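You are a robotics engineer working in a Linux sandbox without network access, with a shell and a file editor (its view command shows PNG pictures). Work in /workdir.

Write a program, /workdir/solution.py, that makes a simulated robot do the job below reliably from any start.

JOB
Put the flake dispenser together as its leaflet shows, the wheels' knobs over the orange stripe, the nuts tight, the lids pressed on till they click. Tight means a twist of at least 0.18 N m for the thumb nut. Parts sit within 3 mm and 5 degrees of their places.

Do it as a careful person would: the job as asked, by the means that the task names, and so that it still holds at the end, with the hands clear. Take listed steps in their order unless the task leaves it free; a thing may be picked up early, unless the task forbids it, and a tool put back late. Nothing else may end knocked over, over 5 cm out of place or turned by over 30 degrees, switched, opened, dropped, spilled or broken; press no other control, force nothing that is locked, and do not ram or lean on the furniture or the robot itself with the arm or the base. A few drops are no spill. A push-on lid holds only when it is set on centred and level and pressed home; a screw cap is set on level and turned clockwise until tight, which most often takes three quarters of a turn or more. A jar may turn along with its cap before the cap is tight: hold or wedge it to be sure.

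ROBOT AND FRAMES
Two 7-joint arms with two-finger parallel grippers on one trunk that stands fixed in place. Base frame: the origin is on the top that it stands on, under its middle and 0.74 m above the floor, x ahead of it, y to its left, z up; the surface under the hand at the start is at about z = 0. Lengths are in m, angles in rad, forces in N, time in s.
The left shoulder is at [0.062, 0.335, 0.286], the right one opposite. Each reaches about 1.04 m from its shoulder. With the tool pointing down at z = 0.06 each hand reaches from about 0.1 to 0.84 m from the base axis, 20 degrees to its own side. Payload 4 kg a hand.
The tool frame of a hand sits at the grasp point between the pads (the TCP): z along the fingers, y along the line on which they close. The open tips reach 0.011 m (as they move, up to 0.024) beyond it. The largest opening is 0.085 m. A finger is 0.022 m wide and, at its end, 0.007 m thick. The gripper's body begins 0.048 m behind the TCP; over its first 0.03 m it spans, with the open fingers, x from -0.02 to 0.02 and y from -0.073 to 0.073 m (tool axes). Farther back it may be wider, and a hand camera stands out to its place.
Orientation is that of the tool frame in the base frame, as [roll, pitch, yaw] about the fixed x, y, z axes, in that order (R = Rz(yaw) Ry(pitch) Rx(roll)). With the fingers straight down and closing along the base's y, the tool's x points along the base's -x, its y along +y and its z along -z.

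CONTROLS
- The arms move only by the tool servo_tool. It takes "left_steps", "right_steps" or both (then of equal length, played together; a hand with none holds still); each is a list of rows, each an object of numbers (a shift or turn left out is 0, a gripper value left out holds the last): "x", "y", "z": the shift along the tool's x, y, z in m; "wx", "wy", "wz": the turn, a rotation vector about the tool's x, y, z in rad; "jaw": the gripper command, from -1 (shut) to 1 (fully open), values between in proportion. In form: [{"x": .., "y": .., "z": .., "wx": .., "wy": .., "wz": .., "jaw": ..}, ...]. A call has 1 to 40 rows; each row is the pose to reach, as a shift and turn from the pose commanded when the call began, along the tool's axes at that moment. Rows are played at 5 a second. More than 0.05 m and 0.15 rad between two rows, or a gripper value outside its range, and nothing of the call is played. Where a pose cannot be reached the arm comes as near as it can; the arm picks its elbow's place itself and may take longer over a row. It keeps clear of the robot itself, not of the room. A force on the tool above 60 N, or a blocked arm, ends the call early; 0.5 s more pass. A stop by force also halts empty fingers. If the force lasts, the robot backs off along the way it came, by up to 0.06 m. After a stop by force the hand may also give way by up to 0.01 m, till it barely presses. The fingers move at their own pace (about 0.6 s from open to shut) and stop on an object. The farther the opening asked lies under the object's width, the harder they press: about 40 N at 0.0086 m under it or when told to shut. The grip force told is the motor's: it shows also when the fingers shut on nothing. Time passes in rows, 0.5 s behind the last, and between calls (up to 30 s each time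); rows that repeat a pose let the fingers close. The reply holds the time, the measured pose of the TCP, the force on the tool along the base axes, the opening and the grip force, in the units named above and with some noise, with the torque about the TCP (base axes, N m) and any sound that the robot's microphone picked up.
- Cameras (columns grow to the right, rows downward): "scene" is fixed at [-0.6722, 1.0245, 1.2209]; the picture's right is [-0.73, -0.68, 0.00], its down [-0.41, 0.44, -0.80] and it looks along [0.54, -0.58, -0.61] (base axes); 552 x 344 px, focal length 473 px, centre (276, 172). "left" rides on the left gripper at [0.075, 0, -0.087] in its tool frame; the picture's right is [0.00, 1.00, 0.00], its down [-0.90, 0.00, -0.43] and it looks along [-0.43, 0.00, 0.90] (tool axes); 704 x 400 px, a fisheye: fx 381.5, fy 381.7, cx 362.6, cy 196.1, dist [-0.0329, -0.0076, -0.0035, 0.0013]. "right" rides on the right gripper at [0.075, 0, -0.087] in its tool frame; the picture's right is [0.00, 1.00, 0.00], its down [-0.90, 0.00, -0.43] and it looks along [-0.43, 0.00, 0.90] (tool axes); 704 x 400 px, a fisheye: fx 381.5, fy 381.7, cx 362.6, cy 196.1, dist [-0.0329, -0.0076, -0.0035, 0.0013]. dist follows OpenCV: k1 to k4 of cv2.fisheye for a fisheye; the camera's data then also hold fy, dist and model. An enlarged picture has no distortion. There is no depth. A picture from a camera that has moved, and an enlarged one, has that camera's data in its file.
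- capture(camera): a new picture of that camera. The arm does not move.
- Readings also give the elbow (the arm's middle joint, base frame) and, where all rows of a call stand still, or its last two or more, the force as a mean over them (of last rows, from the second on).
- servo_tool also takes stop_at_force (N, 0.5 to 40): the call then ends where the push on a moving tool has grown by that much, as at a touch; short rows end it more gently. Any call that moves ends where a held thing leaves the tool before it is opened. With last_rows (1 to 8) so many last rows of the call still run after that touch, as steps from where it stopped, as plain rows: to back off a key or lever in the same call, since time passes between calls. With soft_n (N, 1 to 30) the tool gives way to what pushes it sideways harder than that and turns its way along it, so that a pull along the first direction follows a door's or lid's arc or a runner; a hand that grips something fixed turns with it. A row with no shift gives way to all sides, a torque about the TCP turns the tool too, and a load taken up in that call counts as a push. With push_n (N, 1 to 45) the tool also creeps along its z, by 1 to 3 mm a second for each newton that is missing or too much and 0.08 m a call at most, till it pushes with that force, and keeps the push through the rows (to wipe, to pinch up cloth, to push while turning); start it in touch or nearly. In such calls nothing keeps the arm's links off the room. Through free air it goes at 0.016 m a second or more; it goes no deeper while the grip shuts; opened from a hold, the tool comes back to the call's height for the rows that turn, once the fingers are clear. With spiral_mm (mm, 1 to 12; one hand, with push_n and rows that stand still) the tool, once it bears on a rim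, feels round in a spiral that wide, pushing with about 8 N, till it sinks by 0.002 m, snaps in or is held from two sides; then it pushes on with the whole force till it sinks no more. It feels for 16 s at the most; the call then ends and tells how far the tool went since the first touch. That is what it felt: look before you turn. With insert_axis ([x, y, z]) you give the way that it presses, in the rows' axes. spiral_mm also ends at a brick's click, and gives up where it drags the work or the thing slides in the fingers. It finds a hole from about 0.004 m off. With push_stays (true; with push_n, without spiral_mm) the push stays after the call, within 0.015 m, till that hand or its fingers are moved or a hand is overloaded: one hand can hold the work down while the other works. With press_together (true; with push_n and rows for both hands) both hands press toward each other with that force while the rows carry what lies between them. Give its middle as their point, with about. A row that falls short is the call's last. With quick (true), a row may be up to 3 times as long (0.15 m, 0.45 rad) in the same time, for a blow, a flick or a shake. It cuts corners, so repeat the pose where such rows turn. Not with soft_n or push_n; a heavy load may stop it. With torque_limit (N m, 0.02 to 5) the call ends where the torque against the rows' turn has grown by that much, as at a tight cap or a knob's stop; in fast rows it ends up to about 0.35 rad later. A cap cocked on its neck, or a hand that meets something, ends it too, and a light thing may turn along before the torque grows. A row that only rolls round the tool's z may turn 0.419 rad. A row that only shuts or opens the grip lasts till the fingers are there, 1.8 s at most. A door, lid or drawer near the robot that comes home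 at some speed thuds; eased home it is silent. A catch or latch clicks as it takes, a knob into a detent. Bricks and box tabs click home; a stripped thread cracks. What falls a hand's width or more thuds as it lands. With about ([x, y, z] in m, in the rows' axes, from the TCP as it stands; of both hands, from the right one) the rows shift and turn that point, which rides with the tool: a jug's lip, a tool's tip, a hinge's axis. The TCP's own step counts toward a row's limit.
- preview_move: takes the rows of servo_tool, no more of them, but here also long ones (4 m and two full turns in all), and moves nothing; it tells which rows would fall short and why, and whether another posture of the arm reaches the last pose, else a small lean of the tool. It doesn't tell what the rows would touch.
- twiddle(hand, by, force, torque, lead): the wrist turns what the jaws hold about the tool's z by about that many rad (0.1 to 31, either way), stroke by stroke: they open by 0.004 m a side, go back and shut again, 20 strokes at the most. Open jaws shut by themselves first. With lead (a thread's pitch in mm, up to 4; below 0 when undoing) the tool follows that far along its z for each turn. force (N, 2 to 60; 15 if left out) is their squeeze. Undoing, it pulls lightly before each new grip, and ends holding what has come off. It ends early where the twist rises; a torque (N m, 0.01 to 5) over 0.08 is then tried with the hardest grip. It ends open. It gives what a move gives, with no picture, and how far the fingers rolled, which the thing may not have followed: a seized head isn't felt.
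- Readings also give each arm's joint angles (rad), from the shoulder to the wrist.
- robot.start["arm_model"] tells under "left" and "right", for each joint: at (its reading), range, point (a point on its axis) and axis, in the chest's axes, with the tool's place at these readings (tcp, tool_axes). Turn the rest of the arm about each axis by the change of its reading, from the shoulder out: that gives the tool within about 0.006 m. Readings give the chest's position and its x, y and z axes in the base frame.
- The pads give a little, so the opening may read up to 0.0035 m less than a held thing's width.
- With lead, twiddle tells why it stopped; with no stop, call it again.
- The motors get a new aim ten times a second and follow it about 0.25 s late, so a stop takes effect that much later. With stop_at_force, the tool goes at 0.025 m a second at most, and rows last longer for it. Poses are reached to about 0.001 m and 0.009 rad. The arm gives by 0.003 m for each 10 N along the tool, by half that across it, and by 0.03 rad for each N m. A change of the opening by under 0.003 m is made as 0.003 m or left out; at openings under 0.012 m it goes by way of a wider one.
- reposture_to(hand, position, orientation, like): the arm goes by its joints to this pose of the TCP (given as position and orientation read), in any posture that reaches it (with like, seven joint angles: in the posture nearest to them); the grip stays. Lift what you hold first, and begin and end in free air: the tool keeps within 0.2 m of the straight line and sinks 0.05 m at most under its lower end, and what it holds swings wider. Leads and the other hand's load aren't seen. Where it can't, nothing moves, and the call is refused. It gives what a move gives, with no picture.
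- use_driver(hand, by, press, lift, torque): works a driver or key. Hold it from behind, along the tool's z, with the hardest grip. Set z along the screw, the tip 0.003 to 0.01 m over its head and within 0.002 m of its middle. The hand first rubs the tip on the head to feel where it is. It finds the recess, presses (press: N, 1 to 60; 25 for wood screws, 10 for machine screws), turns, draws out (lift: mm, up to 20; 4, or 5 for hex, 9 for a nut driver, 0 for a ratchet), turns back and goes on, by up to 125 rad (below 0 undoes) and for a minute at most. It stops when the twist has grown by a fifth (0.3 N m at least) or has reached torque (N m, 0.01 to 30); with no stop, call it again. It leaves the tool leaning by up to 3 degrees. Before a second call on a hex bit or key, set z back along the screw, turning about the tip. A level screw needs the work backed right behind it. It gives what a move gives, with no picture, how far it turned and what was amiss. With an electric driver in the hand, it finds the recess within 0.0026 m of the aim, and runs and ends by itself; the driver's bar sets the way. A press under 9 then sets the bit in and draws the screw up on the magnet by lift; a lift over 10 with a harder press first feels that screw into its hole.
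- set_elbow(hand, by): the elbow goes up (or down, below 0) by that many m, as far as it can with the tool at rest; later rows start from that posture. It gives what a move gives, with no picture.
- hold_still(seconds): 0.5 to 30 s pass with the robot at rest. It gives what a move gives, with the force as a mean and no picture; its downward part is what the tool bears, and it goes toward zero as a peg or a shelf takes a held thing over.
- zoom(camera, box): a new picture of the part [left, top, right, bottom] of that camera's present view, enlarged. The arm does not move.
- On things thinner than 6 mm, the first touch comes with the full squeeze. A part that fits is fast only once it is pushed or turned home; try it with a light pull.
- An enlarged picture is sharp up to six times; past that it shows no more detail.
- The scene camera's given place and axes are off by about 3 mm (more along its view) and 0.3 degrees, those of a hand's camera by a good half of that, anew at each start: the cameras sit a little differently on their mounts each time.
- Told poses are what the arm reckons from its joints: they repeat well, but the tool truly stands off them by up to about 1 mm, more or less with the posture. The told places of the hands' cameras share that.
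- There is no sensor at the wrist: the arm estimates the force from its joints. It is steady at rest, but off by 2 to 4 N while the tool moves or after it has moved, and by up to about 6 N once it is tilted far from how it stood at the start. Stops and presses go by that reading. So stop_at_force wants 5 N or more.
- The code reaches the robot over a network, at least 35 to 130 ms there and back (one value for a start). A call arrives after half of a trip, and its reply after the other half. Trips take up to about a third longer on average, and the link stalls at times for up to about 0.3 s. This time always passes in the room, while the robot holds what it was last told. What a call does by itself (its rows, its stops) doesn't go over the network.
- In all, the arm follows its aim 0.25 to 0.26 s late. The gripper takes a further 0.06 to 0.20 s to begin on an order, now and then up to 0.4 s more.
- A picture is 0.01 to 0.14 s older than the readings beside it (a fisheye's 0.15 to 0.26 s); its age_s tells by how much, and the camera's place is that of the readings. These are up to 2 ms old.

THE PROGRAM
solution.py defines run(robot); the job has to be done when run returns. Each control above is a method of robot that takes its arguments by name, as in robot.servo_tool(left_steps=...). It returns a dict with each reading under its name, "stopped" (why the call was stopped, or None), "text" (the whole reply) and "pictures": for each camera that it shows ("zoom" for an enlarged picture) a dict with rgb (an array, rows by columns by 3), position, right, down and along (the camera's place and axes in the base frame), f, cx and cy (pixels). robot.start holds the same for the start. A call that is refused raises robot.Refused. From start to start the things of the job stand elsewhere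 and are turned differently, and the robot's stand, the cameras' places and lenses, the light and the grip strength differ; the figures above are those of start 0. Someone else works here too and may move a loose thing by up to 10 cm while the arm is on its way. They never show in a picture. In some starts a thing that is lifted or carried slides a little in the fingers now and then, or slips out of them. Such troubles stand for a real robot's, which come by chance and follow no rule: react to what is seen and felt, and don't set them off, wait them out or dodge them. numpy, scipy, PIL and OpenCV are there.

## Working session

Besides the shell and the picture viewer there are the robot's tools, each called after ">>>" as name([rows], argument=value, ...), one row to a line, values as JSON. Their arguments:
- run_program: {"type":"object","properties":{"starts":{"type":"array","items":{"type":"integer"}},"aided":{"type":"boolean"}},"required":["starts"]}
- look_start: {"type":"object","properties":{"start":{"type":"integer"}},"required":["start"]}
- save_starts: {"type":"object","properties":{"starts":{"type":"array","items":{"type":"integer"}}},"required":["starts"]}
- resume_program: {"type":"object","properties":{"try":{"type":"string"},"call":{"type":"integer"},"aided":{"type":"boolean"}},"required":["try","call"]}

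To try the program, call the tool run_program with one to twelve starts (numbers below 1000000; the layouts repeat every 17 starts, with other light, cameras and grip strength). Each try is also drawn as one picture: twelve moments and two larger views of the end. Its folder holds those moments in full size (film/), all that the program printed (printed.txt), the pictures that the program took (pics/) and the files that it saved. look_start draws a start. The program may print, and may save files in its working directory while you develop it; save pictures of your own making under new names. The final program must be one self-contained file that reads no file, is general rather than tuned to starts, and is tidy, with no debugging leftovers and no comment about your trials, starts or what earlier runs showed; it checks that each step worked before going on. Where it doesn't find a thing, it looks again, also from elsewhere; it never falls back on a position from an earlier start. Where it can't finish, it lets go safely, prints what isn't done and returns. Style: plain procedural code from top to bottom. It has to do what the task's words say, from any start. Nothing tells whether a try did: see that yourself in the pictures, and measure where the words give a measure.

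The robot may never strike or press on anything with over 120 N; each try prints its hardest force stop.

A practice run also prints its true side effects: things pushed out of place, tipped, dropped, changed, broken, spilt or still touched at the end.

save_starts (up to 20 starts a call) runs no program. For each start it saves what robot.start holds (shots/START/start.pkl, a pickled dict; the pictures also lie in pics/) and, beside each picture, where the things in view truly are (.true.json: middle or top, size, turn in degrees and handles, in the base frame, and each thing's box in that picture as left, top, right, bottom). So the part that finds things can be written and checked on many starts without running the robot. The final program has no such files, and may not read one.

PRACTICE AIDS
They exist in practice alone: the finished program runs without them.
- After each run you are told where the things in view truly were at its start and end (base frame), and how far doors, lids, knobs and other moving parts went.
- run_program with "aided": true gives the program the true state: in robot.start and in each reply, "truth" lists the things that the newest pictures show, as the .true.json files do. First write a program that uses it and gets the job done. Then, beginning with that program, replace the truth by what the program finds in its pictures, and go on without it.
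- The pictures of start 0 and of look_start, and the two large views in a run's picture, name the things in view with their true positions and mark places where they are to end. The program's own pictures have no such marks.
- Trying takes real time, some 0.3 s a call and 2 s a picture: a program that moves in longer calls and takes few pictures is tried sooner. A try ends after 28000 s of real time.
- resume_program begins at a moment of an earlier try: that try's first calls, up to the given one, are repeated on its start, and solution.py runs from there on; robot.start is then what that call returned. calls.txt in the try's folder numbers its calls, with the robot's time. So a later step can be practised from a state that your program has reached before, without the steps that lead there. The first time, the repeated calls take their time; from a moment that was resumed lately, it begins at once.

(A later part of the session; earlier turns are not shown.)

```bash
cd /workdir && cat src/80_job.py; cat dev/build.sh dev/hook.py dev/show.sh dev/sub.py
```

```text
# ---------------------------------------------------------------- handling one part

def jaws(hand, width):
    move(hand, rig.arms[hand].aim, width=width, rest=1)


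def inspect(thing, hand):
    """Measures a loose part and its neighbours from close by. Tells whether they are all where they were."""
    shape = SHAPES[thing.kind]
    middle = carry(thing.pose, shape.middle)
    views = look_round(middle, shape.radius + 0.06, max(0.22, 2.4 * shape.radius), hand)
    if views:
        pose, score = settle_closely(thing.kind, thing.pose, views, screens_near(middle, thing))
        thing.pose = pose if score > SEEN else thing.pose
    gone = review(views)
    if gone:
        find_near(gone[0].pose[:3, 3])
    return not gone


def still_there(thing, hand):
    """Whether one more picture, just before the grasp, shows the thing unmoved."""
    view, screens = photograph(hand, skin_of(thing)), screens_near(thing.pose[:3, 3], thing)
    pose, score = match(thing.kind, thing.pose, [view], freedom([4, 4, 0.3], [0.3, 0.3, 4]), 4 * MM, screens)
    return score > 0.8 * SEEN and gap(pose, thing.pose)[0] < 3 * MM


def holding(hand):
    """Whether the hand still has its part. If that is lost, looks for it below."""
    arm = rig.arms[hand]
    if arm.held and (arm.slipped or opening(hand) < arm.width - 8 * MM):
        arm.held = None
        point = arm.aim[:3, 3]
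        move(hand, raised(arm.aim, np.clip(world.table + 0.31 - point[2], 0, 0.06)), width=arm.width + RELEASE)
        find_near(point)
    return bool(arm.held)


def pick(thing, plan):
    """Takes a thing and lifts it. Tells whether it is in the hand."""
    hand, way, arm = plan.hand, plan.source, rig.arms[plan.hand]
    if not travel(hand, way.start):
        return False
    jaws(hand, way.jaws)
    if not still_there(thing, hand):
        return False
    move(hand, way.pose, stop_at_force=10)
    if gap(arm.aim, way.pose)[0] < 3 * MM:
        jaws(hand, 0)
        if abs(opening(hand) - plan.width) < 4 * MM:
            aside, _, deeper = step_between(way.pose, tool_pose(hand))[:3]
            arm.held, arm.hold = thing.kind, shift(-aside, 0, -deeper) @ plan.hold
            arm.width, arm.slipped = plan.width, False
            forget(thing)
            move(hand, raised(arm.aim, 0.025), stride=10 * MM) or move(hand, raised(arm.aim, 0.075))
            return holding(hand)
        jaws(hand, way.jaws)
    move(hand, way.start)
    return False


def measure_hold(hand, view):
    """Measures how the part sits in the fingers, where it may have slid or swung."""
    arm, tool = rig.arms[hand], tool_pose(hand)
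    bare = Record(**{**vars(view), "screens": view.screens[:2]})
    pieces = [(SHAPES[arm.held], arm.hold)]
    pose, score = fit(pieces, tool, [bare], freedom([0.6, 0.5, 0.3], [0.4, 0.6, 0.4]), 3 * MM)
    score += 0.06
    for drop, swing in product((0, 8 * MM), (0, -14 * DEG, 14 * DEG)):
        guess = raised(tool, -drop) @ turn(Y * swing)
        slid, slid_score = fit(pieces, guess, [bare], freedom([6, 0.5, 6], [0.5, 10, 0.5]), 7 * MM)
        if slid_score > score:
            pose, score = slid, slid_score
    arm.hold = inverse(tool) @ pose @ arm.hold
    return score > SEEN


def lower(hand, place):
    """Lowers the held part toward a pose till it bears on something. Gives by how much it is still too high."""
    goal = place @ inverse(rig.arms[hand].hold)
    move(hand, raised(goal, -4 * MM), stop_at_force=8)
    return tool_pose(hand)[2, 3] - goal[2, 3]


def feel_for_seat(hand, place):
    """Lets a part that bears on a rim feel its way in. Gives by how much it is still too high."""
    arm = rig.arms[hand]
    move(hand, arm.aim, rest=2, push_n=10, spiral_mm=4, insert_axis=(-arm.aim[2, :3]).tolist())
    arm.aim = tool_pose(hand)
    return (arm.aim @ arm.hold)[2, 3] - place[2, 3]


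def let_go(hand, way):
    """Opens the fingers a little and draws the hand back."""
    arm = rig.arms[hand]
    arm.held = None
    jaws(hand, way.jaws)
    move(hand, arm.aim @ shift(z=-gap(way.start, way.pose)[0]), stride=20 * MM)


def put_down(plan):
    """Sets the held part down on the table."""
    hand, arm = plan.hand, rig.arms[plan.hand]
    place = plan.target.pose @ plan.hold
    if travel(hand, raised(plan.target.pose, 0.04)) and holding(hand):
        measure_hold(hand, photograph(hand, carry(raised(place, 0.04), SHAPES[arm.held].skin)))
        move(hand, raised(place, 0.015) @ inverse(arm.hold), stop_at_force=10)
        lower(hand, place)
    if holding(hand):
        world.things.append(Thing(arm.held, tool_pose(hand) @ arm.hold))
        let_go(hand, plan.target)


# ---------------------------------------------------------------- the job

# The leaflet's steps: the part, the part that guides it, its place in the base's frame (where x is
# not zero, there is one on either side) and how far above that it first meets the dispenser, in mm.
STEPS = [("catcher", "base", (0, 0, 25), 3), ("pillar", "base", (108, 0, 53), 96), ("plate", "base", (0, 0, 92), 26),
         ("nut", "base", (108, 0, 111.5), 11), ("chute", "plate", (45, 0, 113), 18),
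         ("wheel", "chute", (45, -6, 118), 48), ("hopper", "chute", (45, 0, 186), 9), ("lid", "hopper", (45, 0, 239), 8)]
THREAD_PITCH, THREAD_LENGTH = 1.25, 7.5 * MM


def place_of(step):
    """Where a step's part has to go, by the part that guides it; and that part."""
    guide = min([part for part in assembly() if part.kind == step.guide],
                key=lambda part: 0 if part.seat is None else gap(part.seat, step.seat)[0])
    return guide.pose @ (step.seat if guide.seat is None else inverse(guide.seat) @ step.seat), guide


def plan_step(thing, step):
    return plan_transfer(thing, place_of(step)[0] @ symmetries(step.kind), step.depth, 50 * DEG)


def plan_detour(thing, step, stops=2):
    """Plans to put a part down where it can be taken afresh, so that it gets to its seat after so many stops."""
    ups = KINDS[thing.kind].ups
    for left, resting in enumerate([ups[:1], ups][:stops]):
        targets = resting_poses(thing, resting)
        for _ in range(8):
            plan = len(targets) and plan_transfer(thing, targets, 0.01, 80 * DEG)
            if not plan:
                break
            pose, thing.pose = thing.pose, plan.target.pose @ plan.hold
            onward = left and plan_detour(thing, step, left) or plan_step(thing, step)
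            misses = np.array([gap(target, thing.pose) for target in targets])
            targets, thing.pose = targets[(misses > (0.01, 0.6)).any(1)], pose
            if onward:
                return plan
    return None


def line_up(hand, step, same):
    """Brings the held part to just above its seat, by pictures. Tells whether it is there.

    same is the turn, among those that leave the part looking the same, with which it goes in.
    """
    arm = rig.arms[hand]
    place, guide = place_of(step)
    top = max(skin_of(part)[:, 2].max() for part in assembly() if part.kind != step.kind)
    height = max(step.depth, top - carry(place, SHAPES[step.kind].skin)[:, 2].min()) + 0.025
    if not (travel(hand, raised(place @ same, height) @ inverse(arm.hold)) and holding(hand)):
        return False
    view = photograph(hand, np.vstack([skin_of(part) for part in assembly()]))
    measure_hold(hand, view)
    if not track_assembly([view]):
        find_assembly()
        return False
    place = place_of(step)[0] @ same
    for rise in (height, step.depth + 0.014):
        if move(hand, raised(place, rise) @ inverse(arm.hold), stop_at_force=10):
            return False
    view = photograph(hand, np.vstack([carry(pose, SHAPES[step.kind].skin) for pose in (place, arm.aim @ arm.hold)]))
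    if guide.seat is not None:
        guide.pose = match(guide.kind, guide.pose, [view], freedom([1, 1, 0.02], [0.01, 0.01, 1]), 3 * MM,
                           screens_near(place[:3, 3], guide))[0]
    measure_hold(hand, view)
    return not move(hand, raised(place_of(step)[0] @ same, step.depth + 6 * MM) @ inverse(arm.hold), stop_at_force=10)


def insert(plan, step):
    """Puts the held part into its seat. Tells whether it went all the way."""
    hand, arm = plan.hand, rig.arms[plan.hand]
    same = inverse(place_of(step)[0]) @ plan.target.pose @ plan.hold
    for _ in range(3):
        if holding(hand) and line_up(hand, step, same):
            place = place_of(step)[0] @ same
            if lower(hand, place) < 2.5 * MM or feel_for_seat(hand, place) < 2.5 * MM:
                return holding(hand)
            move(hand, raised(arm.aim, place[2, 3] + step.depth + 0.02 - (arm.aim @ arm.hold)[2, 3]), stride=10 * MM)
    return False


def confirm(hand, step):
    """Looks whether a step's part sits in its seat, and if so counts it as built in."""
    place = place_of(step)[0]
    view = photograph(hand, carry(place, SHAPES[step.kind].skin))
    pose, score = match(step.kind, place, [view], freedom([1, 1, 0.02], [0.01, 0.01, 1]), 3 * MM,
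                        screens_near(place[:3, 3]))
    world.things.append(Thing(step.kind, pose, step.seat))
    return True


def tighten(step):
    """Runs a nut that sits on its thread down till it is tight. Tells whether it did."""
    place = place_of(step)[0]
    options = []
    for hand, yaw in product(HANDS, np.arange(12) * 30 * DEG):
        pose = shift(*place[:3, 3]) @ turn(Z * yaw) @ DOWN @ shift(z=4 * MM - fingertip(28 * MM))
        space = min(space_round(gripper(45 * MM), pose @ turn(Z * stroke), obstacles(hand, *assembly()))
                    for stroke in (-1, 0, 1))
        if space > 10 * MM:
            options.append((awkwardness(hand, pose, 1) + gap(rig.arms[hand].aim, pose)[0], hand, pose))
    _, hand, pose = min(options, key=lambda option: option[0])
    travel(hand, raised(pose, 0.04))
    jaws(hand, 42 * MM)
    move(hand, pose, stop_at_force=10)
    for _ in range(5):
        text = call("twiddle", hand=hand, by=20, force=20, torque=0.3, lead=THREAD_PITCH)["text"]
        if "torque asked" in text:
            break
    rig.arms[hand].aim = tool_pose(hand)
    move(hand, raised(rig.arms[hand].aim, 0.08))
    return True


def press_lid(hand):
    arm = rig.arms[hand]
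    for force in (15, 25, 35, 45):
        move(hand, arm.aim, rest=5, push_n=force)
        arm.aim = tool_pose(hand)
        if "click" in rig.readings["text"]:
            return True
    return False


def build_in(step):
    """Does one step of the leaflet for one part. Tells whether it is done."""
    for attempt in range(8):
        if not loose_parts(step.kind):
            find_anywhere()
        options = [(plan_step(thing, step), thing) for thing in loose_parts(step.kind)]
        if not options:
            continue
        plan, thing = min(options, key=lambda option: option[0].cost if option[0] else np.inf)
        if not inspect(thing, plan and plan.hand):
            continue
        plan = plan_step(thing, step)
        if not plan:
            plan = plan_detour(thing, step)
            if plan and pick(thing, plan):
                put_down(plan)
        elif pick(thing, plan):
            done = insert(plan, step)
            if holding(plan.hand):
                if step.kind == "lid":
                    press_lid(plan.hand)
                let_go(plan.hand, plan.target)
                confirm(plan.hand, step)
                if step.kind == "nut":
                    tighten(step)
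                return done
    return False


def run(robot):
    set_up_rig(robot)
    for hand in HANDS:
        withdraw(hand)
    take_stock(survey())
    base = things_of("base")[0]
    for kind, guide, (x, y, z), depth in STEPS:
        seats = [shift(side * x * MM, y * MM, z * MM) @ turn(-X * 90 * DEG * (kind == "wheel"))
                 for side in SIDES[:KINDS[kind].count]]
        for seat in sorted(seats, key=lambda seat: -(base.pose @ seat)[1, 3]):
            print(kind, build_in(Record(kind=kind, guide=guide, seat=seat, depth=depth * MM)))
    for hand in HANDS:
        park(hand)
cd /workdir && cat src/*.py $@ dev/hook.py > solution.py && python3 -c "import ast;ast.parse(open('solution.py').read())" && wc -l solution.py


# ---- dev hook
import pickle as _pk, time as _tm, traceback as _tb, copy as _cp
np.set_printoptions(precision=1,suppress=True,linewidth=190)
_log=[]; _call=call; _run=run; _T={'call':0,'d':0}
def _p(*a): print('%4d %4.0f'%(len(_log),rig.readings['t'])+' '*_T['d'],*a,flush=True)
def call(control,**a):
    t=_tm.time()
    try: r=_call(control,**a)
    except Exception as e:
        _p('!! refused',control,str(e)[:200]); raise
    _T['call']+=_tm.time()-t
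    e={k:v for k,v in rig.readings.items() if k not in('pictures','arm_model')}
    e['control']=control; e['args']=a; e['corr']={h:rig.arms[h].correction for h in HANDS}
    e['things']=[(x.kind,x.pose,x.seat) for x in world.things]; e['table']=world.table
    e['arms']={h:{k:getattr(rig.arms[h],k) for k in ('aim','held','hold','width')} for h in HANDS}
    if 'zoom' in r.get('pictures',{}): e['pic']={k:v for k,v in r['pictures']['zoom'].items() if k!='rgb'}
    _log.append(e)
    extra=[l for l in r['text'].split('\n') if not l.startswith(('stops so far','hardest press','t:','left_','right_','chest','left joints','right joints')) and control!='zoom' and l!='every row is in reach']
    if extra or r['stopped']: _p('  #',control,' | '.join(extra).replace("the force on the tool changed by as much as was asked; the commanded pose now lies on the row's line, as far along as the tool got",'TOUCH')[:400])
    if control=='set_elbow': _p('  elbow',np.array(_log[-2][a['hand']+'_joint angles']),'->',np.array(e[a['hand']+'_joint angles']))
    return r
def _d(a,b): s=step_between(a,b); return np.r_[s[:3]/MM,s[3:]/DEG]
def _w(a,b): return np.r_[(b[:3,3]-a[:3,3])/MM,a[:3,:3]@step_between(a,b)[3:]/DEG]
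def _tl(T): return round(np.arccos(np.clip(-T[2,2],-1,1))/DEG)
def _s(x):
    if isinstance(x,Thing): return '%s@%s'%(x.kind,(x.pose[:3,3]/MM).round().astype(int))
    if isinstance(x,Record):
        if hasattr(x,'source'): return 'plan(%s c%.0f t%d/%d w%.0f/%.0f)'%(x.hand,x.cost,_tl(x.source.pose),_tl(x.target.pose),x.width/MM,x.source.jaws/MM)
        if hasattr(x,'seat'): return '%s%+.0f'%(x.kind,x.seat[0,3]/MM)
        return '.'
    if isinstance(x,np.ndarray): return '.' if x.ndim>1 else str((x/MM).round().astype(int))
    if isinstance(x,(list,tuple)): return '['+','.join(map(_s,x))+']'
    if isinstance(x,float): return '%.4f'%x
    return str(x)
_sc=[]
def _trace(name,quiet=None):
    if name not in globals(): return
    f=globals()[name]
    def g(*a,**k):
        before={x:x.pose for x in world.things}; holds={h:rig.arms[h].hold for h in HANDS}; t=_tm.process_time(); n=len(_sc)
        txt=' '.join(map(_s,a)); _T['d']+=1
        try: r=f(*a,**k)
        finally: _T['d']-=1
        more=''
        if name in('track_assembly',): more=_w(before[assembly()[0]],assembly()[0].pose)
        if name=='inspect' and a[0] in before: more=_w(before[a[0]],a[0].pose)
        if name=='line_up': g_=place_of(a[1])[1]; more=_w(before[g_],g_.pose)
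        if name=='measure_hold': more=_d(np.eye(4),rig.arms[a[0]].hold@inverse(holds[a[0]]))
        if name in('search','confirm'): more=_s([x for x in world.things if x not in before])
        if name in('track_assembly','measure_hold','still_there','confirm'): more=str(more)+' sc '+' '.join('%.2f'%s for s in _sc[n:][:9])
        if name in('lower','feel_for_seat'): more=_w(a[1],tool_pose(a[0])@rig.arms[a[0]].hold)
        if name=='pick': more='w %.1f'%(opening(a[1].hand)/MM)
        t=_tm.process_time()-t
        if quiet is None or not quiet(r): _p(name,txt,'->',_s(r),more,'cpu%.0f'%t if t>3 else '')
        return r
    globals()[name]=g
_fit=fit
def fit(*a,**k):
    r=_fit(*a,**k); _sc.append(r[1]); return r
for _n in 'inspect still_there pick measure_hold lower feel_for_seat put_down line_up insert confirm tighten press_lid build_in track_assembly find_assembly find_near find_anywhere search'.split(): _trace(_n)
_trace('travel',lambda r:r); _trace('holding',lambda r:r); _trace('review',lambda r:not r); _trace('route',lambda r:r is not None); _trace('move',lambda r:r!='fell short')
def run(robot):
    t=_tm.time()
    try: _run(robot)
    except Exception: _tb.print_exc(file=__import__('sys').stdout); print('CRASH')
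    st={k:v for k,v in robot.start.items()}
    _pk.dump((st,_log),open('log.pkl','wb'))
    print('real %.0f s, in calls %.0f s, cpu %.0f, sim %s'%(_tm.time()-t,_T['call'],_tm.process_time(),rig.readings['t']))
    print('\n'*3000)
grep -v '^$' /workdir/runs/$1/printed.txt | grep -v 'TOUCH$' | grep -v 'elbow' | sed -e 's/; the commanded pose is now the measured one//; s/servo_tool //; s/the [a-z]* tool went since the first touch/went/; s/stopped in row . ([a-z]* hand)://; s/\[\.,[.,]*\]//; s/{.base.*)}//; s/  */ /g' | cut -c1-${2:-200}
def sub(f,a,b):
    import glob
    f=glob.glob('/workdir/src/%s*'%f)[0] if '/' not in f else f
    s=open(f).read(); assert s.count(a)==1,(f,a,s.count(a)); open(f,'w').write(s.replace(a,b))
def redef(f,name,text):
    import glob,re
    f=glob.glob('/workdir/src/%s*'%f)[0]
    s=open(f).read(); m=re.search(r'^def %s\(.*?\n\n\n'%name,s,re.S|re.M); assert m,name
    open(f,'w').write(s[:m.start()]+(text.strip('\n')+'\n\n\n' if text else '')+s[m.end():])
```

```bash
cd /workdir && sh dev/show.sh 011_start3 170 | head -230
```

```text
 62 134 search [[0.0500,-0.6800],[0.7200,0.6800]] [base,leaflet,hopper board,pillar board] [-0.0200,0.0100] -> None [base@[292 5 -9],leaflet@[629 -46 132],hopper board@[ 
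 62 134 search [[0.0500,-0.6800],[0.7200,0.6800]] [-0.0010,0.0240] -> None [catcher@[386 255 10],plate@[485 288 18],chute@[ 346 -425 38],chute@[ 356 -245 38],lid@[ 351 -3
 72 188 inspect catcher@[386 255 10] right -> True [ 0.4 -0.4 -0.5 0. 0. 0. ] 
 76 198 still_there catcher@[387 254 10] right -> True sc 0.88 
 80 207 pick catcher@[387 254 10] plan(right c5 t0/0 w55/75) -> True w 54.7 
 83 214 measure_hold right . -> True [ 0.3 -0.2 -0.5 0.1 -0.2 -0. ] sc 0.83 0.84 0.84 0.52 0.84 0.84 0.51 
 83 214 track_assembly [.] -> True [ 0.1 -1. -0. -0. -0. 0.2] sc 0.74 
 86 220 measure_hold right . -> True [-0.5 -0.2 0. 0. 0. -0.1] sc 0.86 0.86 0.86 0.51 0.86 0.86 0.51 
 87 222 line_up right catcher+0 . -> True [ 0.1 -1. -0. -0. -0. 0.2] 
 88 223 lower right . -> 0.0025 [ 0.2 0.2 2.5 -0. 0.1 0.1] 
 89 241 # went: [0.0011, 0.0001, -0.0018]
 89 241 move right . -> fell short 
 89 241 feel_for_seat right . -> -0.0054 [ 1.7 0.7 -5.4 0. 0.1 3.1] 
 89 241 insert plan(right c5 t0/0 w55/75) catcher+0 -> True 
 92 244 confirm right catcher+0 -> True [catcher@[292 6 18]] sc 0.57 
 92 244 build_in catcher+0 -> True cpu4
catcher True
 103 273 inspect pillar@[359 378 36] left -> True [ 0.2 -0.3 -0.3 -0. 0. -128.7] 
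 107 285 still_there pillar@[359 378 35] left -> True sc 0.83 
 111 293 pick pillar@[359 378 35] plan(left c3 t0/0 w22/42) -> True w 22.0 
 113 298 measure_hold left . -> True [-0.7 -0.5 -0.1 0.3 -0.1 -0. ] sc 0.86 0.87 0.74 0.70 0.72 0.72 0.52 
 113 298 track_assembly [.] -> True [ 1.6 0.8 -0. -0. -0. 3.2] sc 0.78 
 116 300 measure_hold left . -> True [ 0.6 0.3 0.2 -0. -0.1 0. ] sc 0.84 0.84 0.84 0.66 0.85 0.62 0.52 
 117 302 line_up left pillar+108 . -> True [ 1.6 0.8 -0. -0. -0. 3.2] 
 118 307 lower left . -> -0.0009 [-0.8 -0.7 -0.9 -0. -0. -0.1] 
 118 307 insert plan(left c3 t0/0 w22/42) pillar+108 -> True 
 121 310 confirm left pillar+108 -> True [pillar@[341 101 46]] sc 0.82 
 121 310 build_in pillar+108 -> True 
pillar True
 132 342 inspect pillar@[306 203 36] right -> True [ 0.2 -0. -0.1 0. 0. -17.7] 
 135 348 still_there pillar@[306 203 36] right -> True sc 0.86 
 139 356 pick pillar@[306 203 36] plan(right c3 t0/0 w22/42) -> True w 20.3 
 141 361 measure_hold right . -> True [ 0.1 -0.3 -0. 0.2 -0.3 -0. ] sc 0.76 0.77 0.47 0.38 0.71 0.44 0.47 
 141 361 track_assembly [.] -> True [-0.5 0.4 0. -0. 0. 0.1] sc 0.77 
 144 363 measure_hold right . -> True [ 0.1 0. 0. 0.1 -0.2 0. ] sc 0.81 0.81 0.58 0.62 0.81 0.59 0.49 
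 145 364 line_up right pillar-108 . -> True [-0.5 0.4 0. -0. 0. 0.1] 
 146 370 lower right . -> -0.0005 [-0.7 -1. -0.5 0.1 0.2 -0.7] 
 146 370 insert plan(right c3 t0/0 w22/42) pillar-108 -> True 
 149 372 confirm right pillar-108 -> True [pillar@[242 -90 46]] sc 0.75 
 149 372 build_in pillar-108 -> True 
pillar True
 159 403 inspect plate@[486 288 18] left -> True [-0.5 0.2 0.4 -0. -0. 0.1] 
 163 412 still_there plate@[485 288 18] left -> True sc 0.96 
 167 421 pick plate@[485 288 18] plan(left c3 t0/0 w56/76) -> True w 56.0 
 171 428 measure_hold left . -> True [ 0.3 -0.6 0.1 0.1 -0.3 -0. ] sc 0.83 0.83 0.83 0.31 0.83 0.83 0.28 
 171 428 track_assembly [.] -> True [-0.2 -0.9 -0. 0. 0. -0.3] sc 0.74 
 174 431 measure_hold left . -> True [-0.2 0.4 -0.3 -0.1 -0.2 -0. ] sc 0.81 0.82 0.82 0.32 0.82 0.81 0.27 
 175 432 line_up left plate+0 . -> True [-0.2 -0.9 -0. 0. 0. -0.3] 
 176 434 lower left . -> 0.0255 [-1.6 -1.3 25.5 -0.1 -0.6 -0.2] 
 177 439 # went: [0.0015, 0.0024, -0.0263] | it sank and bears again, or is held from two sides
 177 439 feel_for_seat left . -> -0.0006 [-0.1 1. -0.6 0. -0.1 0.3] 
 177 439 insert plan(left c3 t0/0 w56/76) plate+0 -> True 
 180 442 confirm left plate+0 -> True [plate@[291 6 85]] sc 0.85 
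 180 442 build_in plate+0 -> True cpu4
plate True
 188 461 inspect nut@[431 399 9] left -> True [ 0.4 0. -0.1 0. 0. 103.4] 
 192 472 still_there nut@[431 399 8] left -> True sc 0.71 
 196 480 pick nut@[431 399 8] plan(left c4 t0/0 w28/48) -> True w 27.5 
 199 486 measure_hold left . -> True [-4.4 -0.5 5. 0.1 -3.2 -0. ] sc 0.66 0.78 0.77 0.78 0.78 0.77 0.42 
 199 486 track_assembly [.] -> True [ 0.3 0.8 -0. -0. -0. 0.1] sc 0.80 
 202 488 measure_hold left . -> True [ 0.3 0.3 0.1 -0.1 0.1 -0. ] sc 0.74 0.74 0.74 0.74 0.74 0.74 0.34 
 203 490 line_up left nut+108 . -> True [ 0.3 0.8 -0. -0. -0. 0.1] 
 204 491 lower left . -> 0.0042 [ 0.4 -0.9 4.2 -0.3 -0.1 -0.1] 
 205 499 # went: [-0.0035, 0.0029, -0.0106] | it sank and bears again, or is held from two sides
 205 499 feel_for_seat left . -> -0.0070 [-2.9 2.2 -7. -0.1 -0.1 0.2] 
 205 499 insert plan(left c4 t0/0 w28/48) nut+108 -> True 
 208 502 confirm left nut+108 -> True [nut@[341 102 104]] sc 0.75 
 212 573 # twiddle fingers rolled: 16.581 | strokes: 6
 213 644 # twiddle fingers rolled: 15.708 | strokes: 6
 214 683 # twiddle fingers rolled: 5.603 | strokes: 4 | stopped: the twist at the wrist rose to the torque asked for
 215 684 tighten nut+108 -> True 
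 215 684 build_in nut+108 -> True 
nut True
 226 706 inspect nut@[313 331 9] right -> True [ 0. -0.2 -0. -0. 0. -18.3] 
 234 732 still_there nut@[313 331 9] right -> True sc 0.74 
 238 741 pick nut@[313 331 9] plan(right c4 t0/0 w28/48) -> True w 27.2 
 242 750 measure_hold right . -> True [-3.1 0. 4.5 0. -2.8 0. ] sc 0.68 0.75 0.73 0.74 0.75 0.73 0.34 
 242 750 track_assembly [.] -> True [-0.1 0.1 0. -0. -0. 0.1] sc 0.82 
 245 752 measure_hold right . -> True [ 0.1 0. 0.1 -0. 0.2 -0. ] sc 0.72 0.72 0.71 0.72 0.72 0.70 0.34 
 246 754 line_up right nut-108 . -> True [-0.1 0.1 0. -0. -0. 0.1] 
 247 755 lower right . -> 0.0052 [-2.4 1.4 5.2 0.2 -0.2 0.1] 
 248 764 # went: [-0.0008, -0.0057, -0.0108] | it sank and bears again, or is held from two sides
 248 764 feel_for_seat right . -> -0.0059 [-3. -3.9 -5.9 0. -0.1 0.1] 
 248 764 insert plan(right c4 t0/0 w28/48) nut-108 -> True 
 251 766 confirm right nut-108 -> True [nut@[242 -90 104]] sc 0.73 
 256 837 # twiddle fingers rolled: 16.057 | strokes: 6
 257 897 # twiddle fingers rolled: 13.09 | strokes: 5
 258 950 # twiddle fingers rolled: 8.587 | strokes: 5 | stopped: the twist at the wrist rose to the torque asked for
 259 951 tighten nut-108 -> True 
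 259 951 build_in nut-108 -> True 
nut True
 269 968 inspect chute@[ 356 -245 38] right -> True [ 0.1 0.1 -0.2 -0. 0. -0.1] 
 273 980 still_there chute@[ 356 -245 38] right -> True sc 0.84 
 277 988 pick chute@[ 356 -245 38] plan(right c3 t0/0 w52/72) -> True w 52.0 
 280 995 measure_hold right . -> True [ 0.2 -0.5 0. 0.1 -0.2 -0. ] sc 0.88 0.88 0.57 0.67 0.88 0.57 0.50 
 280 995 track_assembly [.] -> True [-1. 0.2 -0. 0. 0. -0.5] sc 0.71 
 283 999 measure_hold right . -> True [ 0.2 0.2 -0.1 0. 0. -0. ] sc 0.80 0.80 0.54 0.47 0.80 0.53 0.48 
 284 1000 line_up right chute+45 . -> True [-0.7 0.3 -0. 0. 0. -0.7] 
 285 1002 lower right . -> 0.0002 [ 0.6 -0.1 0.2 -0. -0.1 0.1] 
 285 1002 insert plan(right c3 t0/0 w52/72) chute+45 -> True 
 288 1005 confirm right chute+45 -> True [chute@[312 46 106]] sc 0.79 
 288 1005 build_in chute+45 -> True cpu4
chute True
 299 1028 inspect chute@[ 346 -425 38] right -> True [ 0.3 0.3 0.5 -0. 0. 0.1] 
 303 1041 still_there chute@[ 346 -425 38] right -> True sc 0.83 
 307 1050 pick chute@[ 346 -425 38] plan(right c3 t0/0 w52/72) -> True w 52.0 
 310 1057 measure_hold right . -> True [-0.5 -0.4 -0. 0.1 -0.1 -0.1] sc 0.88 0.88 0.57 0.62 0.88 0.88 0.51 
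 310 1057 track_assembly [.] -> True [-0. 0.1 0. -0. -0. 0.2] sc 0.73 
 313 1060 measure_hold right . -> True [ 0.3 0.2 0. 0. 0.1 -0. ] sc 0.79 0.79 0.53 0.58 0.79 0.53 0.46 
 314 1062 line_up right chute-45 . -> True [ 0.3 -0.1 0. -0. -0. 0. ] 
 315 1064 lower right . -> -0.0001 [-0.5 -0.3 -0.1 0. -0.2 -0.5] 
 315 1064 insert plan(right c3 t0/0 w52/72) chute-45 -> True 
 318 1067 confirm right chute-45 -> True [chute@[270 -33 106]] sc 0.80 
 318 1067 build_in chute-45 -> True cpu4
chute True
 330 1107 inspect wheel@[ 269 -262 23] left -> True [-0.5 2.4 -3.6 -0. -0. 0.1] 
 335 1121 still_there wheel@[ 269 -260 19] left -> True sc 0.70 
 339 1129 pick wheel@[ 269 -260 19] plan(left c5 t0/0 w31/51) -> True w 31.7 
 343 1140 measure_hold left . -> True [ 0.4 -0.1 0.2 0. 0.8 -0.2] sc 0.87 0.87 0.55 0.78 0.87 0.55 0.48 
 343 1140 track_assembly [.] -> True [-0.4 -0.4 -0. -0. 0. 0.1] sc 0.69 
 346 1142 measure_hold left . -> True [ 0.2 0.2 -0.1 -0. -0. -0.1] sc 0.84 0.85 0.84 0.70 0.84 0.84 0.34 
 347 1144 line_up left wheel+45 . -> True [-0.6 -0.5 -0. -0. 0. -0. ] 
 348 1147 lower left . -> 0.0000 [ 0.7 -0.9 0.1 -0.2 0.1 0.2] 
 348 1147 insert plan(left c5 t0/0 w31/51) wheel+45 -> True 
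 351 1150 confirm left wheel+45 -> True [wheel@[317 43 111]] sc 0.60 
 351 1150 build_in wheel+45 -> True cpu4
wheel True
 363 1181 inspect wheel@[ 267 -340 19] left -> True [ 0.5 -0.5 0.5 -0. -0. 0.1] 
 371 1209 still_there wheel@[ 267 -341 20] left -> True sc 0.75 
 375 1218 pick wheel@[ 267 -341 20] plan(left c6 t0/0 w31/51) -> True w 31.7 
 379 1231 measure_hold left . -> True [-0.2 -0.2 2.2 0.2 1.5 1. ] sc 0.71 0.83 0.83 0.83 0.83 0.82 0.77 
 379 1231 track_assembly [.] -> True [-0.7 -0.3 -0. -0. 0. -0. ] sc 0.69 
 382 1233 measure_hold left . -> True [-0.3 -0.1 -0.1 0. -0.1 0.2] sc 0.78 0.79 0.79 0.76 0.79 0.79 0.75 
 383 1235 line_up left wheel-45 . -> True [-0.6 -0.4 -0. -0. 0. -0. ] 
 384 1238 lower left . -> -0.0006 [ 0. -0.7 -0.5 0. 0.2 0. ] 
 384 1238 insert plan(left c6 t0/0 w31/51) wheel-45 -> True 
 387 1241 confirm left wheel-45 -> True [wheel@[274 -37 111]] sc 0.74 
 387 1241 build_in wheel-45 -> True cpu3
wheel True
 398 1274 inspect hopper@[ 446 -250 52] right -> True [-0. 0.4 -0.2 0. 0. 0.1] 
 401 1282 still_there hopper@[ 446 -250 52] right -> True sc 0.81 
 405 1290 pick hopper@[ 446 -250 52] plan(right c3 t0/0 w59/79) -> True w 59.2 
 408 1297 measure_hold right . -> True [ 1. -0. -0.4 -0. -0.1 0.1] sc 0.74 0.78 0.51 0.39 0.78 0.44 0.43 
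 408 1297 track_assembly [.] -> True [ 0.4 0.3 0. -0. -0. -0. ] sc 0.50 
 411 1300 measure_hold right . -> True [ 0.7 -0.3 -0.5 0.1 -0. -0. ] sc 0.79 0.80 0.47 0.43 0.80 0.42 0.40 
 412 1301 line_up right hopper+45 . -> True [ 0.6 0.7 0. -0. -0. 0.5] 
 413 1303 lower right . -> 0.0012 [ 1. 0.6 1.2 -0.1 0.2 -0.2] 
 413 1303 insert plan(right c3 t0/0 w59/79) hopper+45 -> True 
 416 1306 confirm right hopper+45 -> True [hopper@[312 47 179]] sc 0.68 
 416 1306 build_in hopper+45 -> True cpu5
hopper True
 423 1324 inspect hopper@[ 435 -430 52] right -> True [0.2 0. 0.3 0. 0. 0.1] 
 426 1332 still_there hopper@[ 436 -430 52] right -> True sc 0.82 
 430 1340 pick hopper@[ 436 -430 52] plan(right c3 t0/0 w59/79) -> True w 58.9 
 433 1348 measure_hold right . -> True [ 1.1 -0.2 -0.4 -0.4 -0.3 -0.1] sc 0.76 0.77 0.42 0.44 0.63 0.34 0.43 
 433 1348 track_assembly [.] -> True [ 0.1 -0.2 -0. 0. -0. -0.2] sc 0.52 
 436 1351 measure_hold right . -> True [ 0.1 0.3 -0.2 -0. 0.1 0. ] sc 0.77 0.77 0.47 0.45 0.77 0.40 0.41 
 437 1352 line_up right hopper-45 . -> True [ 0.5 -0.1 -0. 0. -0. 0.2] 
 438 1354 lower right . -> 0.0100 [ 0.3 -0.3 10. -0. -0. 0.4] 
 439 1371 # went: [-0.0003, -0.001, -0.0002]
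 439 1371 move right . -> fell short 
 439 1371 feel_for_seat right . -> 0.0013 [ 0.6 -0.9 1.3 0.1 -0.2 0.6] 
 439 1371 insert plan(right c3 t0/0 w59/79) hopper-45 -> True 
 442 1375 confirm right hopper-45 -> True [hopper@[269 -34 179]] sc 0.70 
 442 1375 build_in hopper-45 -> True cpu4
hopper True
 449 1393 inspect lid@[ 441 -340 17] right -> True [-0.1 0.3 -0.5 0. -0. 0.1] 
 452 1399 still_there lid@[ 441 -340 17] right -> True sc 0.83 
 456 1407 pick lid@[ 441 -340 17] plan(right c4 t0/0 w22/42) -> True w 22.0 
 459 1415 measure_hold right . -> True [ 0.4 -0.1 0.1 0.1 0.3 -0. ] sc 0.87 0.87 0.87 0.73 0.87 0.87 0.73 
 459 1415 track_assembly [.] -> True [-0.2 0.1 0. 0. -0. 0.4] sc 0.66 
 462 1417 measure_hold right . -> True [ 0.1 -0.1 0.2 0. 0. 0. ] sc 0.85 0.85 0.64 0.85 0.85 0.85 0.85 
 463 1419 line_up right lid+45 . -> True [-0.1 0.3 0. 0. -0. 0. ] 
 464 1420 lower right . -> 0.0008 [ 0.5 -1. 0.8 -0.1 0.2 -0.1] 
 464 1420 insert plan(right c4 t0/0 w22/42) lid+45 -> True 
 466 1424 # heard: snap
 468 1428 press_lid right -> False 
 470 1431 move right . -> fell short 
 471 1431 confirm right lid+45 -> True [lid@[312 47 232]] sc 0.81 
 471 1431 build_in lid+45 -> True cpu3
lid True
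 479 1452 inspect lid@[ 351 -335 17] right -> True [ 0.2 -0. 0.2 0. 0. -0. ] 
 484 1462 still_there lid@[ 351 -335 17] right -> True sc 0.84 
 488 1470 pick lid@[ 351 -335 17] plan(right c7 t0/0 w22/42) -> True w 22.0 
 491 1476 measure_hold right . -> True [-0.1 -0.3 0.2 0.1 -0.2 0. ] sc 0.85 0.86 0.86 0.86 0.86 0.86 0.46 
 491 1476 track_assembly [.] -> True [-0.1 -0.2 -0. 0. -0. -0.3] sc 0.67 
 494 1479 measure_hold right . -> True [ 0.3 -0.1 0.3 0. 0.3 0.1] sc 0.84 0.84 0.69 0.84 0.84 0.84 0.43 
 495 1480 line_up right lid-45 . -> True [ 0.3 0.7 -0. 0. -0. -0.3] 
 496 1482 lower right . -> 0.0009 [-0. -0.6 0.9 -0.1 0.1 0. ] 
 496 1482 insert plan(right c7 t0/0 w22/42) lid-45 -> True 
 497 1484 # heard: snap
 500 1489 press_lid right -> False 
 502 1493 move right . -> fell short 
 503 1493 confirm right lid-45 -> True [lid@[269 -32 232]] sc 0.79 
 503 1493 build_in lid-45 -> True 
lid True
real 1642 s, in calls 1521 s, cpu 103, sim 1503.3
```

```bash
cd /workdir && ls runs/011_start3 runs/011_start3/film; cat dev/rd.py dev/pic.py dev/e4head.py | cut -c1-260; grep -n "^def " dev/tools.py; cat dev/pre.py; cat dev/detect.py dev/plantest.py
```

```text
runs/011_start3:
calls.txt
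film
film.png
log.pkl
pics
printed.txt
solution.py

runs/011_start3/film:
00_0s.png
01_40s.png
02_83s.png
03_110s.png
04_195s.png
05_283s.png
06_393s.png
07_644s.png
08_950s.png
09_1113s.png
10_1300s.png
11_1503s.png
exec(open('dev/pre.py').read())
np.set_printoptions(precision=1)
for a in sys.argv[1:]:
  d,*ns=a.split(':'); d='runs/'+d.replace('s','_start',1); st,log=load_run(d)
  for r in ns:
    r=list(map(int,r.split('-')))
    for n in range(r[0],r[-1]+1):
      e=log[n-1]; rig.readings=e; A=e['args']; h=A.get('hand') or A.get('camera') or ('left' if 'left_steps' in A else 'right'); T=tool_pose(h)
      want=''
      if e['control']=='servo_tool': row=A[h+'_steps'][-1]; want='short '+str(step_between(T,nudged(e['arms'][h]['aim'],[row[k] for k in ROW_KEYS]))*[1e3,1e3,1e3,57,57,57])
      print(n,e['control'][:5],h[0],{k:v for k,v in A.items() if 'steps' not in k and k not in('box','camera','hand','insert_axis')},T[:3,3]*1000,'wrist',((T[:3,3]-.31*T[:3,2])*1000).round(),'F',np.array(e[h+'_force']),'w%.1f'%(opening(h)*1000),want,joints(h))
exec(open('dev/pre.py').read())
ims=[]
for a in sys.argv[3:]:
  d,*ns=a.split(':'); d='runs/'+d.replace('s','_start',1); st,log=load_run(d)
  for n in ns:
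    bare=n.endswith('b'); n=int(n.strip('b'))
    while 'pic' not in log[n-1]: n-=1
    state_at(log,min(n+1,len(log))); v=run_view(d,log,n)
    items=[(SHAPES[t.kind],t.pose) for t in world.things]+[(SHAPES[r.held],tool_pose(h)@r.hold) for h,r in rig.arms.items() if r.held]
    im=draw(v,[] if bare else items,screens=items); cv2.putText(im,'%s %d'%(d[5:],n),(5,25),0,.8,(0,0,255),2); ims.append(im)
montage(ims,int(sys.argv[1]),'v/a.png',int(sys.argv[2]))
def P(x,y,z,yaw): return shift(x,y,z)@turn(Z*yaw*DEG)
def st(h,tag): print(tag,np.array(rig.readings[h+'_position'])*1000,'F',np.array(rig.readings[h+'_force']),'T',np.array(rig.readings[h+'_torque']),'w',round(opening(h)*1000,1),'t',rig.readings['t'])
def hi(T,z=0.29): return raised(T,z-T[2,3])
def go(h,T):
    a=rig.arms[h].aim; qa,qb=posture(h,hi(a)),posture(h,hi(T))
    if qa is None or qb is None: return move(h,hi(a),hi(T))
    return move(h,hi(a),*[hi(forward(h,qa+(qb-qa)*s)[0]) for s in (.25,.5,.75)],hi(T))
def xfer(h,src,dst,w,gz,gy=0,yaws=(0,180),syms=(0,180),depth=0.02,release=True,extra=0.02):
    best=None
    for a in yaws:
        G=shift(0,gy,gz)@turn(Z*a*DEG)@DOWN
        for s in syms:
            qa,qb=posture(h,src@G),posture(h,dst@turn(Z*s*DEG)@G)
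            if qa is not None and qb is not None:
                c=max(abs(qa[6]),abs(qb[6]))
                if best is None or c<best[0]: best=(c,src@G,dst@turn(Z*s*DEG)@G)
    if best is None: print('no way'); return
    _,A,B=best
    go(h,A); move(h,A,width=min(w+extra,OPEN)); move(h,A,width=0,rest=2); st(h,' grip')
    go(h,B); move(h,raised(B,depth+0.006)); st(h,' above')
    s=move(h,raised(B,-0.003),stop_at_force=8); st(h,' in %s want %s'%(s,B[:3,3]*1000))
    if release:
        move(h,rig.arms[h].aim,width=min(w+0.012,OPEN),rest=1); move(h,hi(rig.arms[h].aim))
    return B
import pickle,base64
ST=pickle.loads(base64.b64decode(b'gASVshIAAAAAAAB9lCiMB3N0b3BwZWSUTowEdGV4dJRYtwIAAHQ6IDAuMApsZWZ0X3Bvc2l0aW9uOiBbMC40NDcxLCAwLjEwNjUsIDAuMjQyXQpsZWZ0X29yaWVudGF0aW9uOiBbLTMuMTQxLCAwLjAsIDMuMTQxXQpsZWZ0X2ZvcmNlOiBbMC4wLCAwLjAsIDAuMF0KbGVmdF90b3JxdWU6IFswLjAsI

def resume(robot):
    print(list(robot.start))
    set_up_rig(Record(start=ST)); rig.robot=robot; rig.readings.update(robot.start)
    for h in HANDS: rig.arms[h].aim=tool_pose(h)
B=P(.291,.006,-.008,60)
L,R=HANDS
2:def load_view(f,corr=None):
6:def draw(view,items,crop=None,size=None,screens=()):
21:def montage(ims,cols,out,w=None):
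26:def fit_dims(fn,par,groups,bevel=0.5,spacing=2,iters=4,camfree=(0.5,0.05),verbose=True):
51:def load_run(d):
55:def at_call(log,n): rig.readings=log[n-1]
56:def run_view(d,log,n,corr=None):
62:def truth(s):
68:def load_found(d):
73:def state_at(log,n):
77:def fit_dims2(fn,par,obs,bevel=0.5,spacing=1.5,free=(0.35,0.3),reaches=(3,2,1.5,1,.7)):
96:def held_views(d,kind):
107:def close_views(d,kind):
import glob as _g
for f in sorted(_g.glob('/workdir/src/*.py'))+['/workdir/dev/tools.py']: exec(compile(open(f).read(),f,'exec'))
np.set_printoptions(precision=3,suppress=True,linewidth=170)
exec(open('dev/pre.py').read())
for a in sys.argv[1:]:
  d=a if '/' in a else sorted(glob.glob(f'runs/01[01]_start{a}'))[-1]; s=int(d.split('start')[1]); st,log=load_run(d); tr=truth(s); world.things=[]; world.table=0
  views=[run_view(d,log,n+1) for n,e in enumerate(log) if 'pic' in e][:18]
  t=time.time(); take_stock(views); t=time.time()-t
  out=['%d'%s]
  for x in world.things:
        ctr=carry(x.pose,SHAPES[x.kind].middle); dd=min([np.linalg.norm(ctr-y['centre']) for y in tr if y['kind']==x.kind] or [-.001])
        sc=match(x.kind,x.pose,best_views(x.kind,x.pose,views),freedom(1,1),0,screens_near(ctr,x))[1]
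        tl=gap(x.pose,levelled(x.kind,x.pose))[1]/DEG
        out.append('%s%.2f%s%s'%(x.kind[:3],sc,'' if dd<.0025 else ' BAD%.0f'%(dd*1000),' t%.0f'%tl if tl>.5 else ''))
  print(' '.join(out),[k for k in KINDS if missing(k)],round(t),flush=True)
  pickle.dump(({h:rig.arms[h].correction for h in HANDS},[(x.kind,x.pose) for x in world.things],world.table),open(d+'/found.pkl','wb'))
exec(open('dev/pre.py').read())
def tl(T): return round(np.arccos(np.clip(-T[2,2],-1,1))/DEG)
def ds(p): return '%s c%.0f t%d/%d'%(p.hand[0],p.cost,tl(p.source.pose),tl(p.target.pose))
for a in sys.argv[1:]:
  d=a if '/' in a else sorted(glob.glob(f'runs/01[01]_start{a}'))[-1]; load_found(d); out=[a]; T=time.time()
  base=things_of('base')[0]
  for kind, guide, (x, y, z), depth in STEPS:
        seats = [shift(side * x * MM, y * MM, z * MM) @ turn(-X * 90 * DEG * (kind == "wheel")) for side in SIDES[:KINDS[kind].count]]
        for seat in sorted(seats, key=lambda seat: -(base.pose @ seat)[1, 3]):
            step=Record(kind=kind, guide=guide, seat=seat, depth=depth * MM); t=time.time()
            options = [(plan_step(thing, step), thing) for thing in loose_parts(step.kind)]
            plan, thing = min(options, key=lambda option: option[0].cost if option[0] else np.inf)
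            s=kind[:3]+' '
            if not plan:
                tg=resting_poses(thing,KINDS[kind].ups[:1]); p=plan_transfer(thing,tg,.01,80*DEG) if len(tg) else None
                s+='REGRASP(%d) '%len(tg)+(ds(p) if p else 'NONE')+' '
                if p: thing.pose=p.target.pose@p.hold; plan=plan_step(thing,step)
            out.append(s+(ds(plan) if plan else 'NONE')+(' %.0fs'%(time.time()-t) if time.time()-t>3 else ''))
            thing.pose=place_of(step)[0]; thing.seat=seat
  print(' | '.join(out),round(time.time()-T),flush=True)
```

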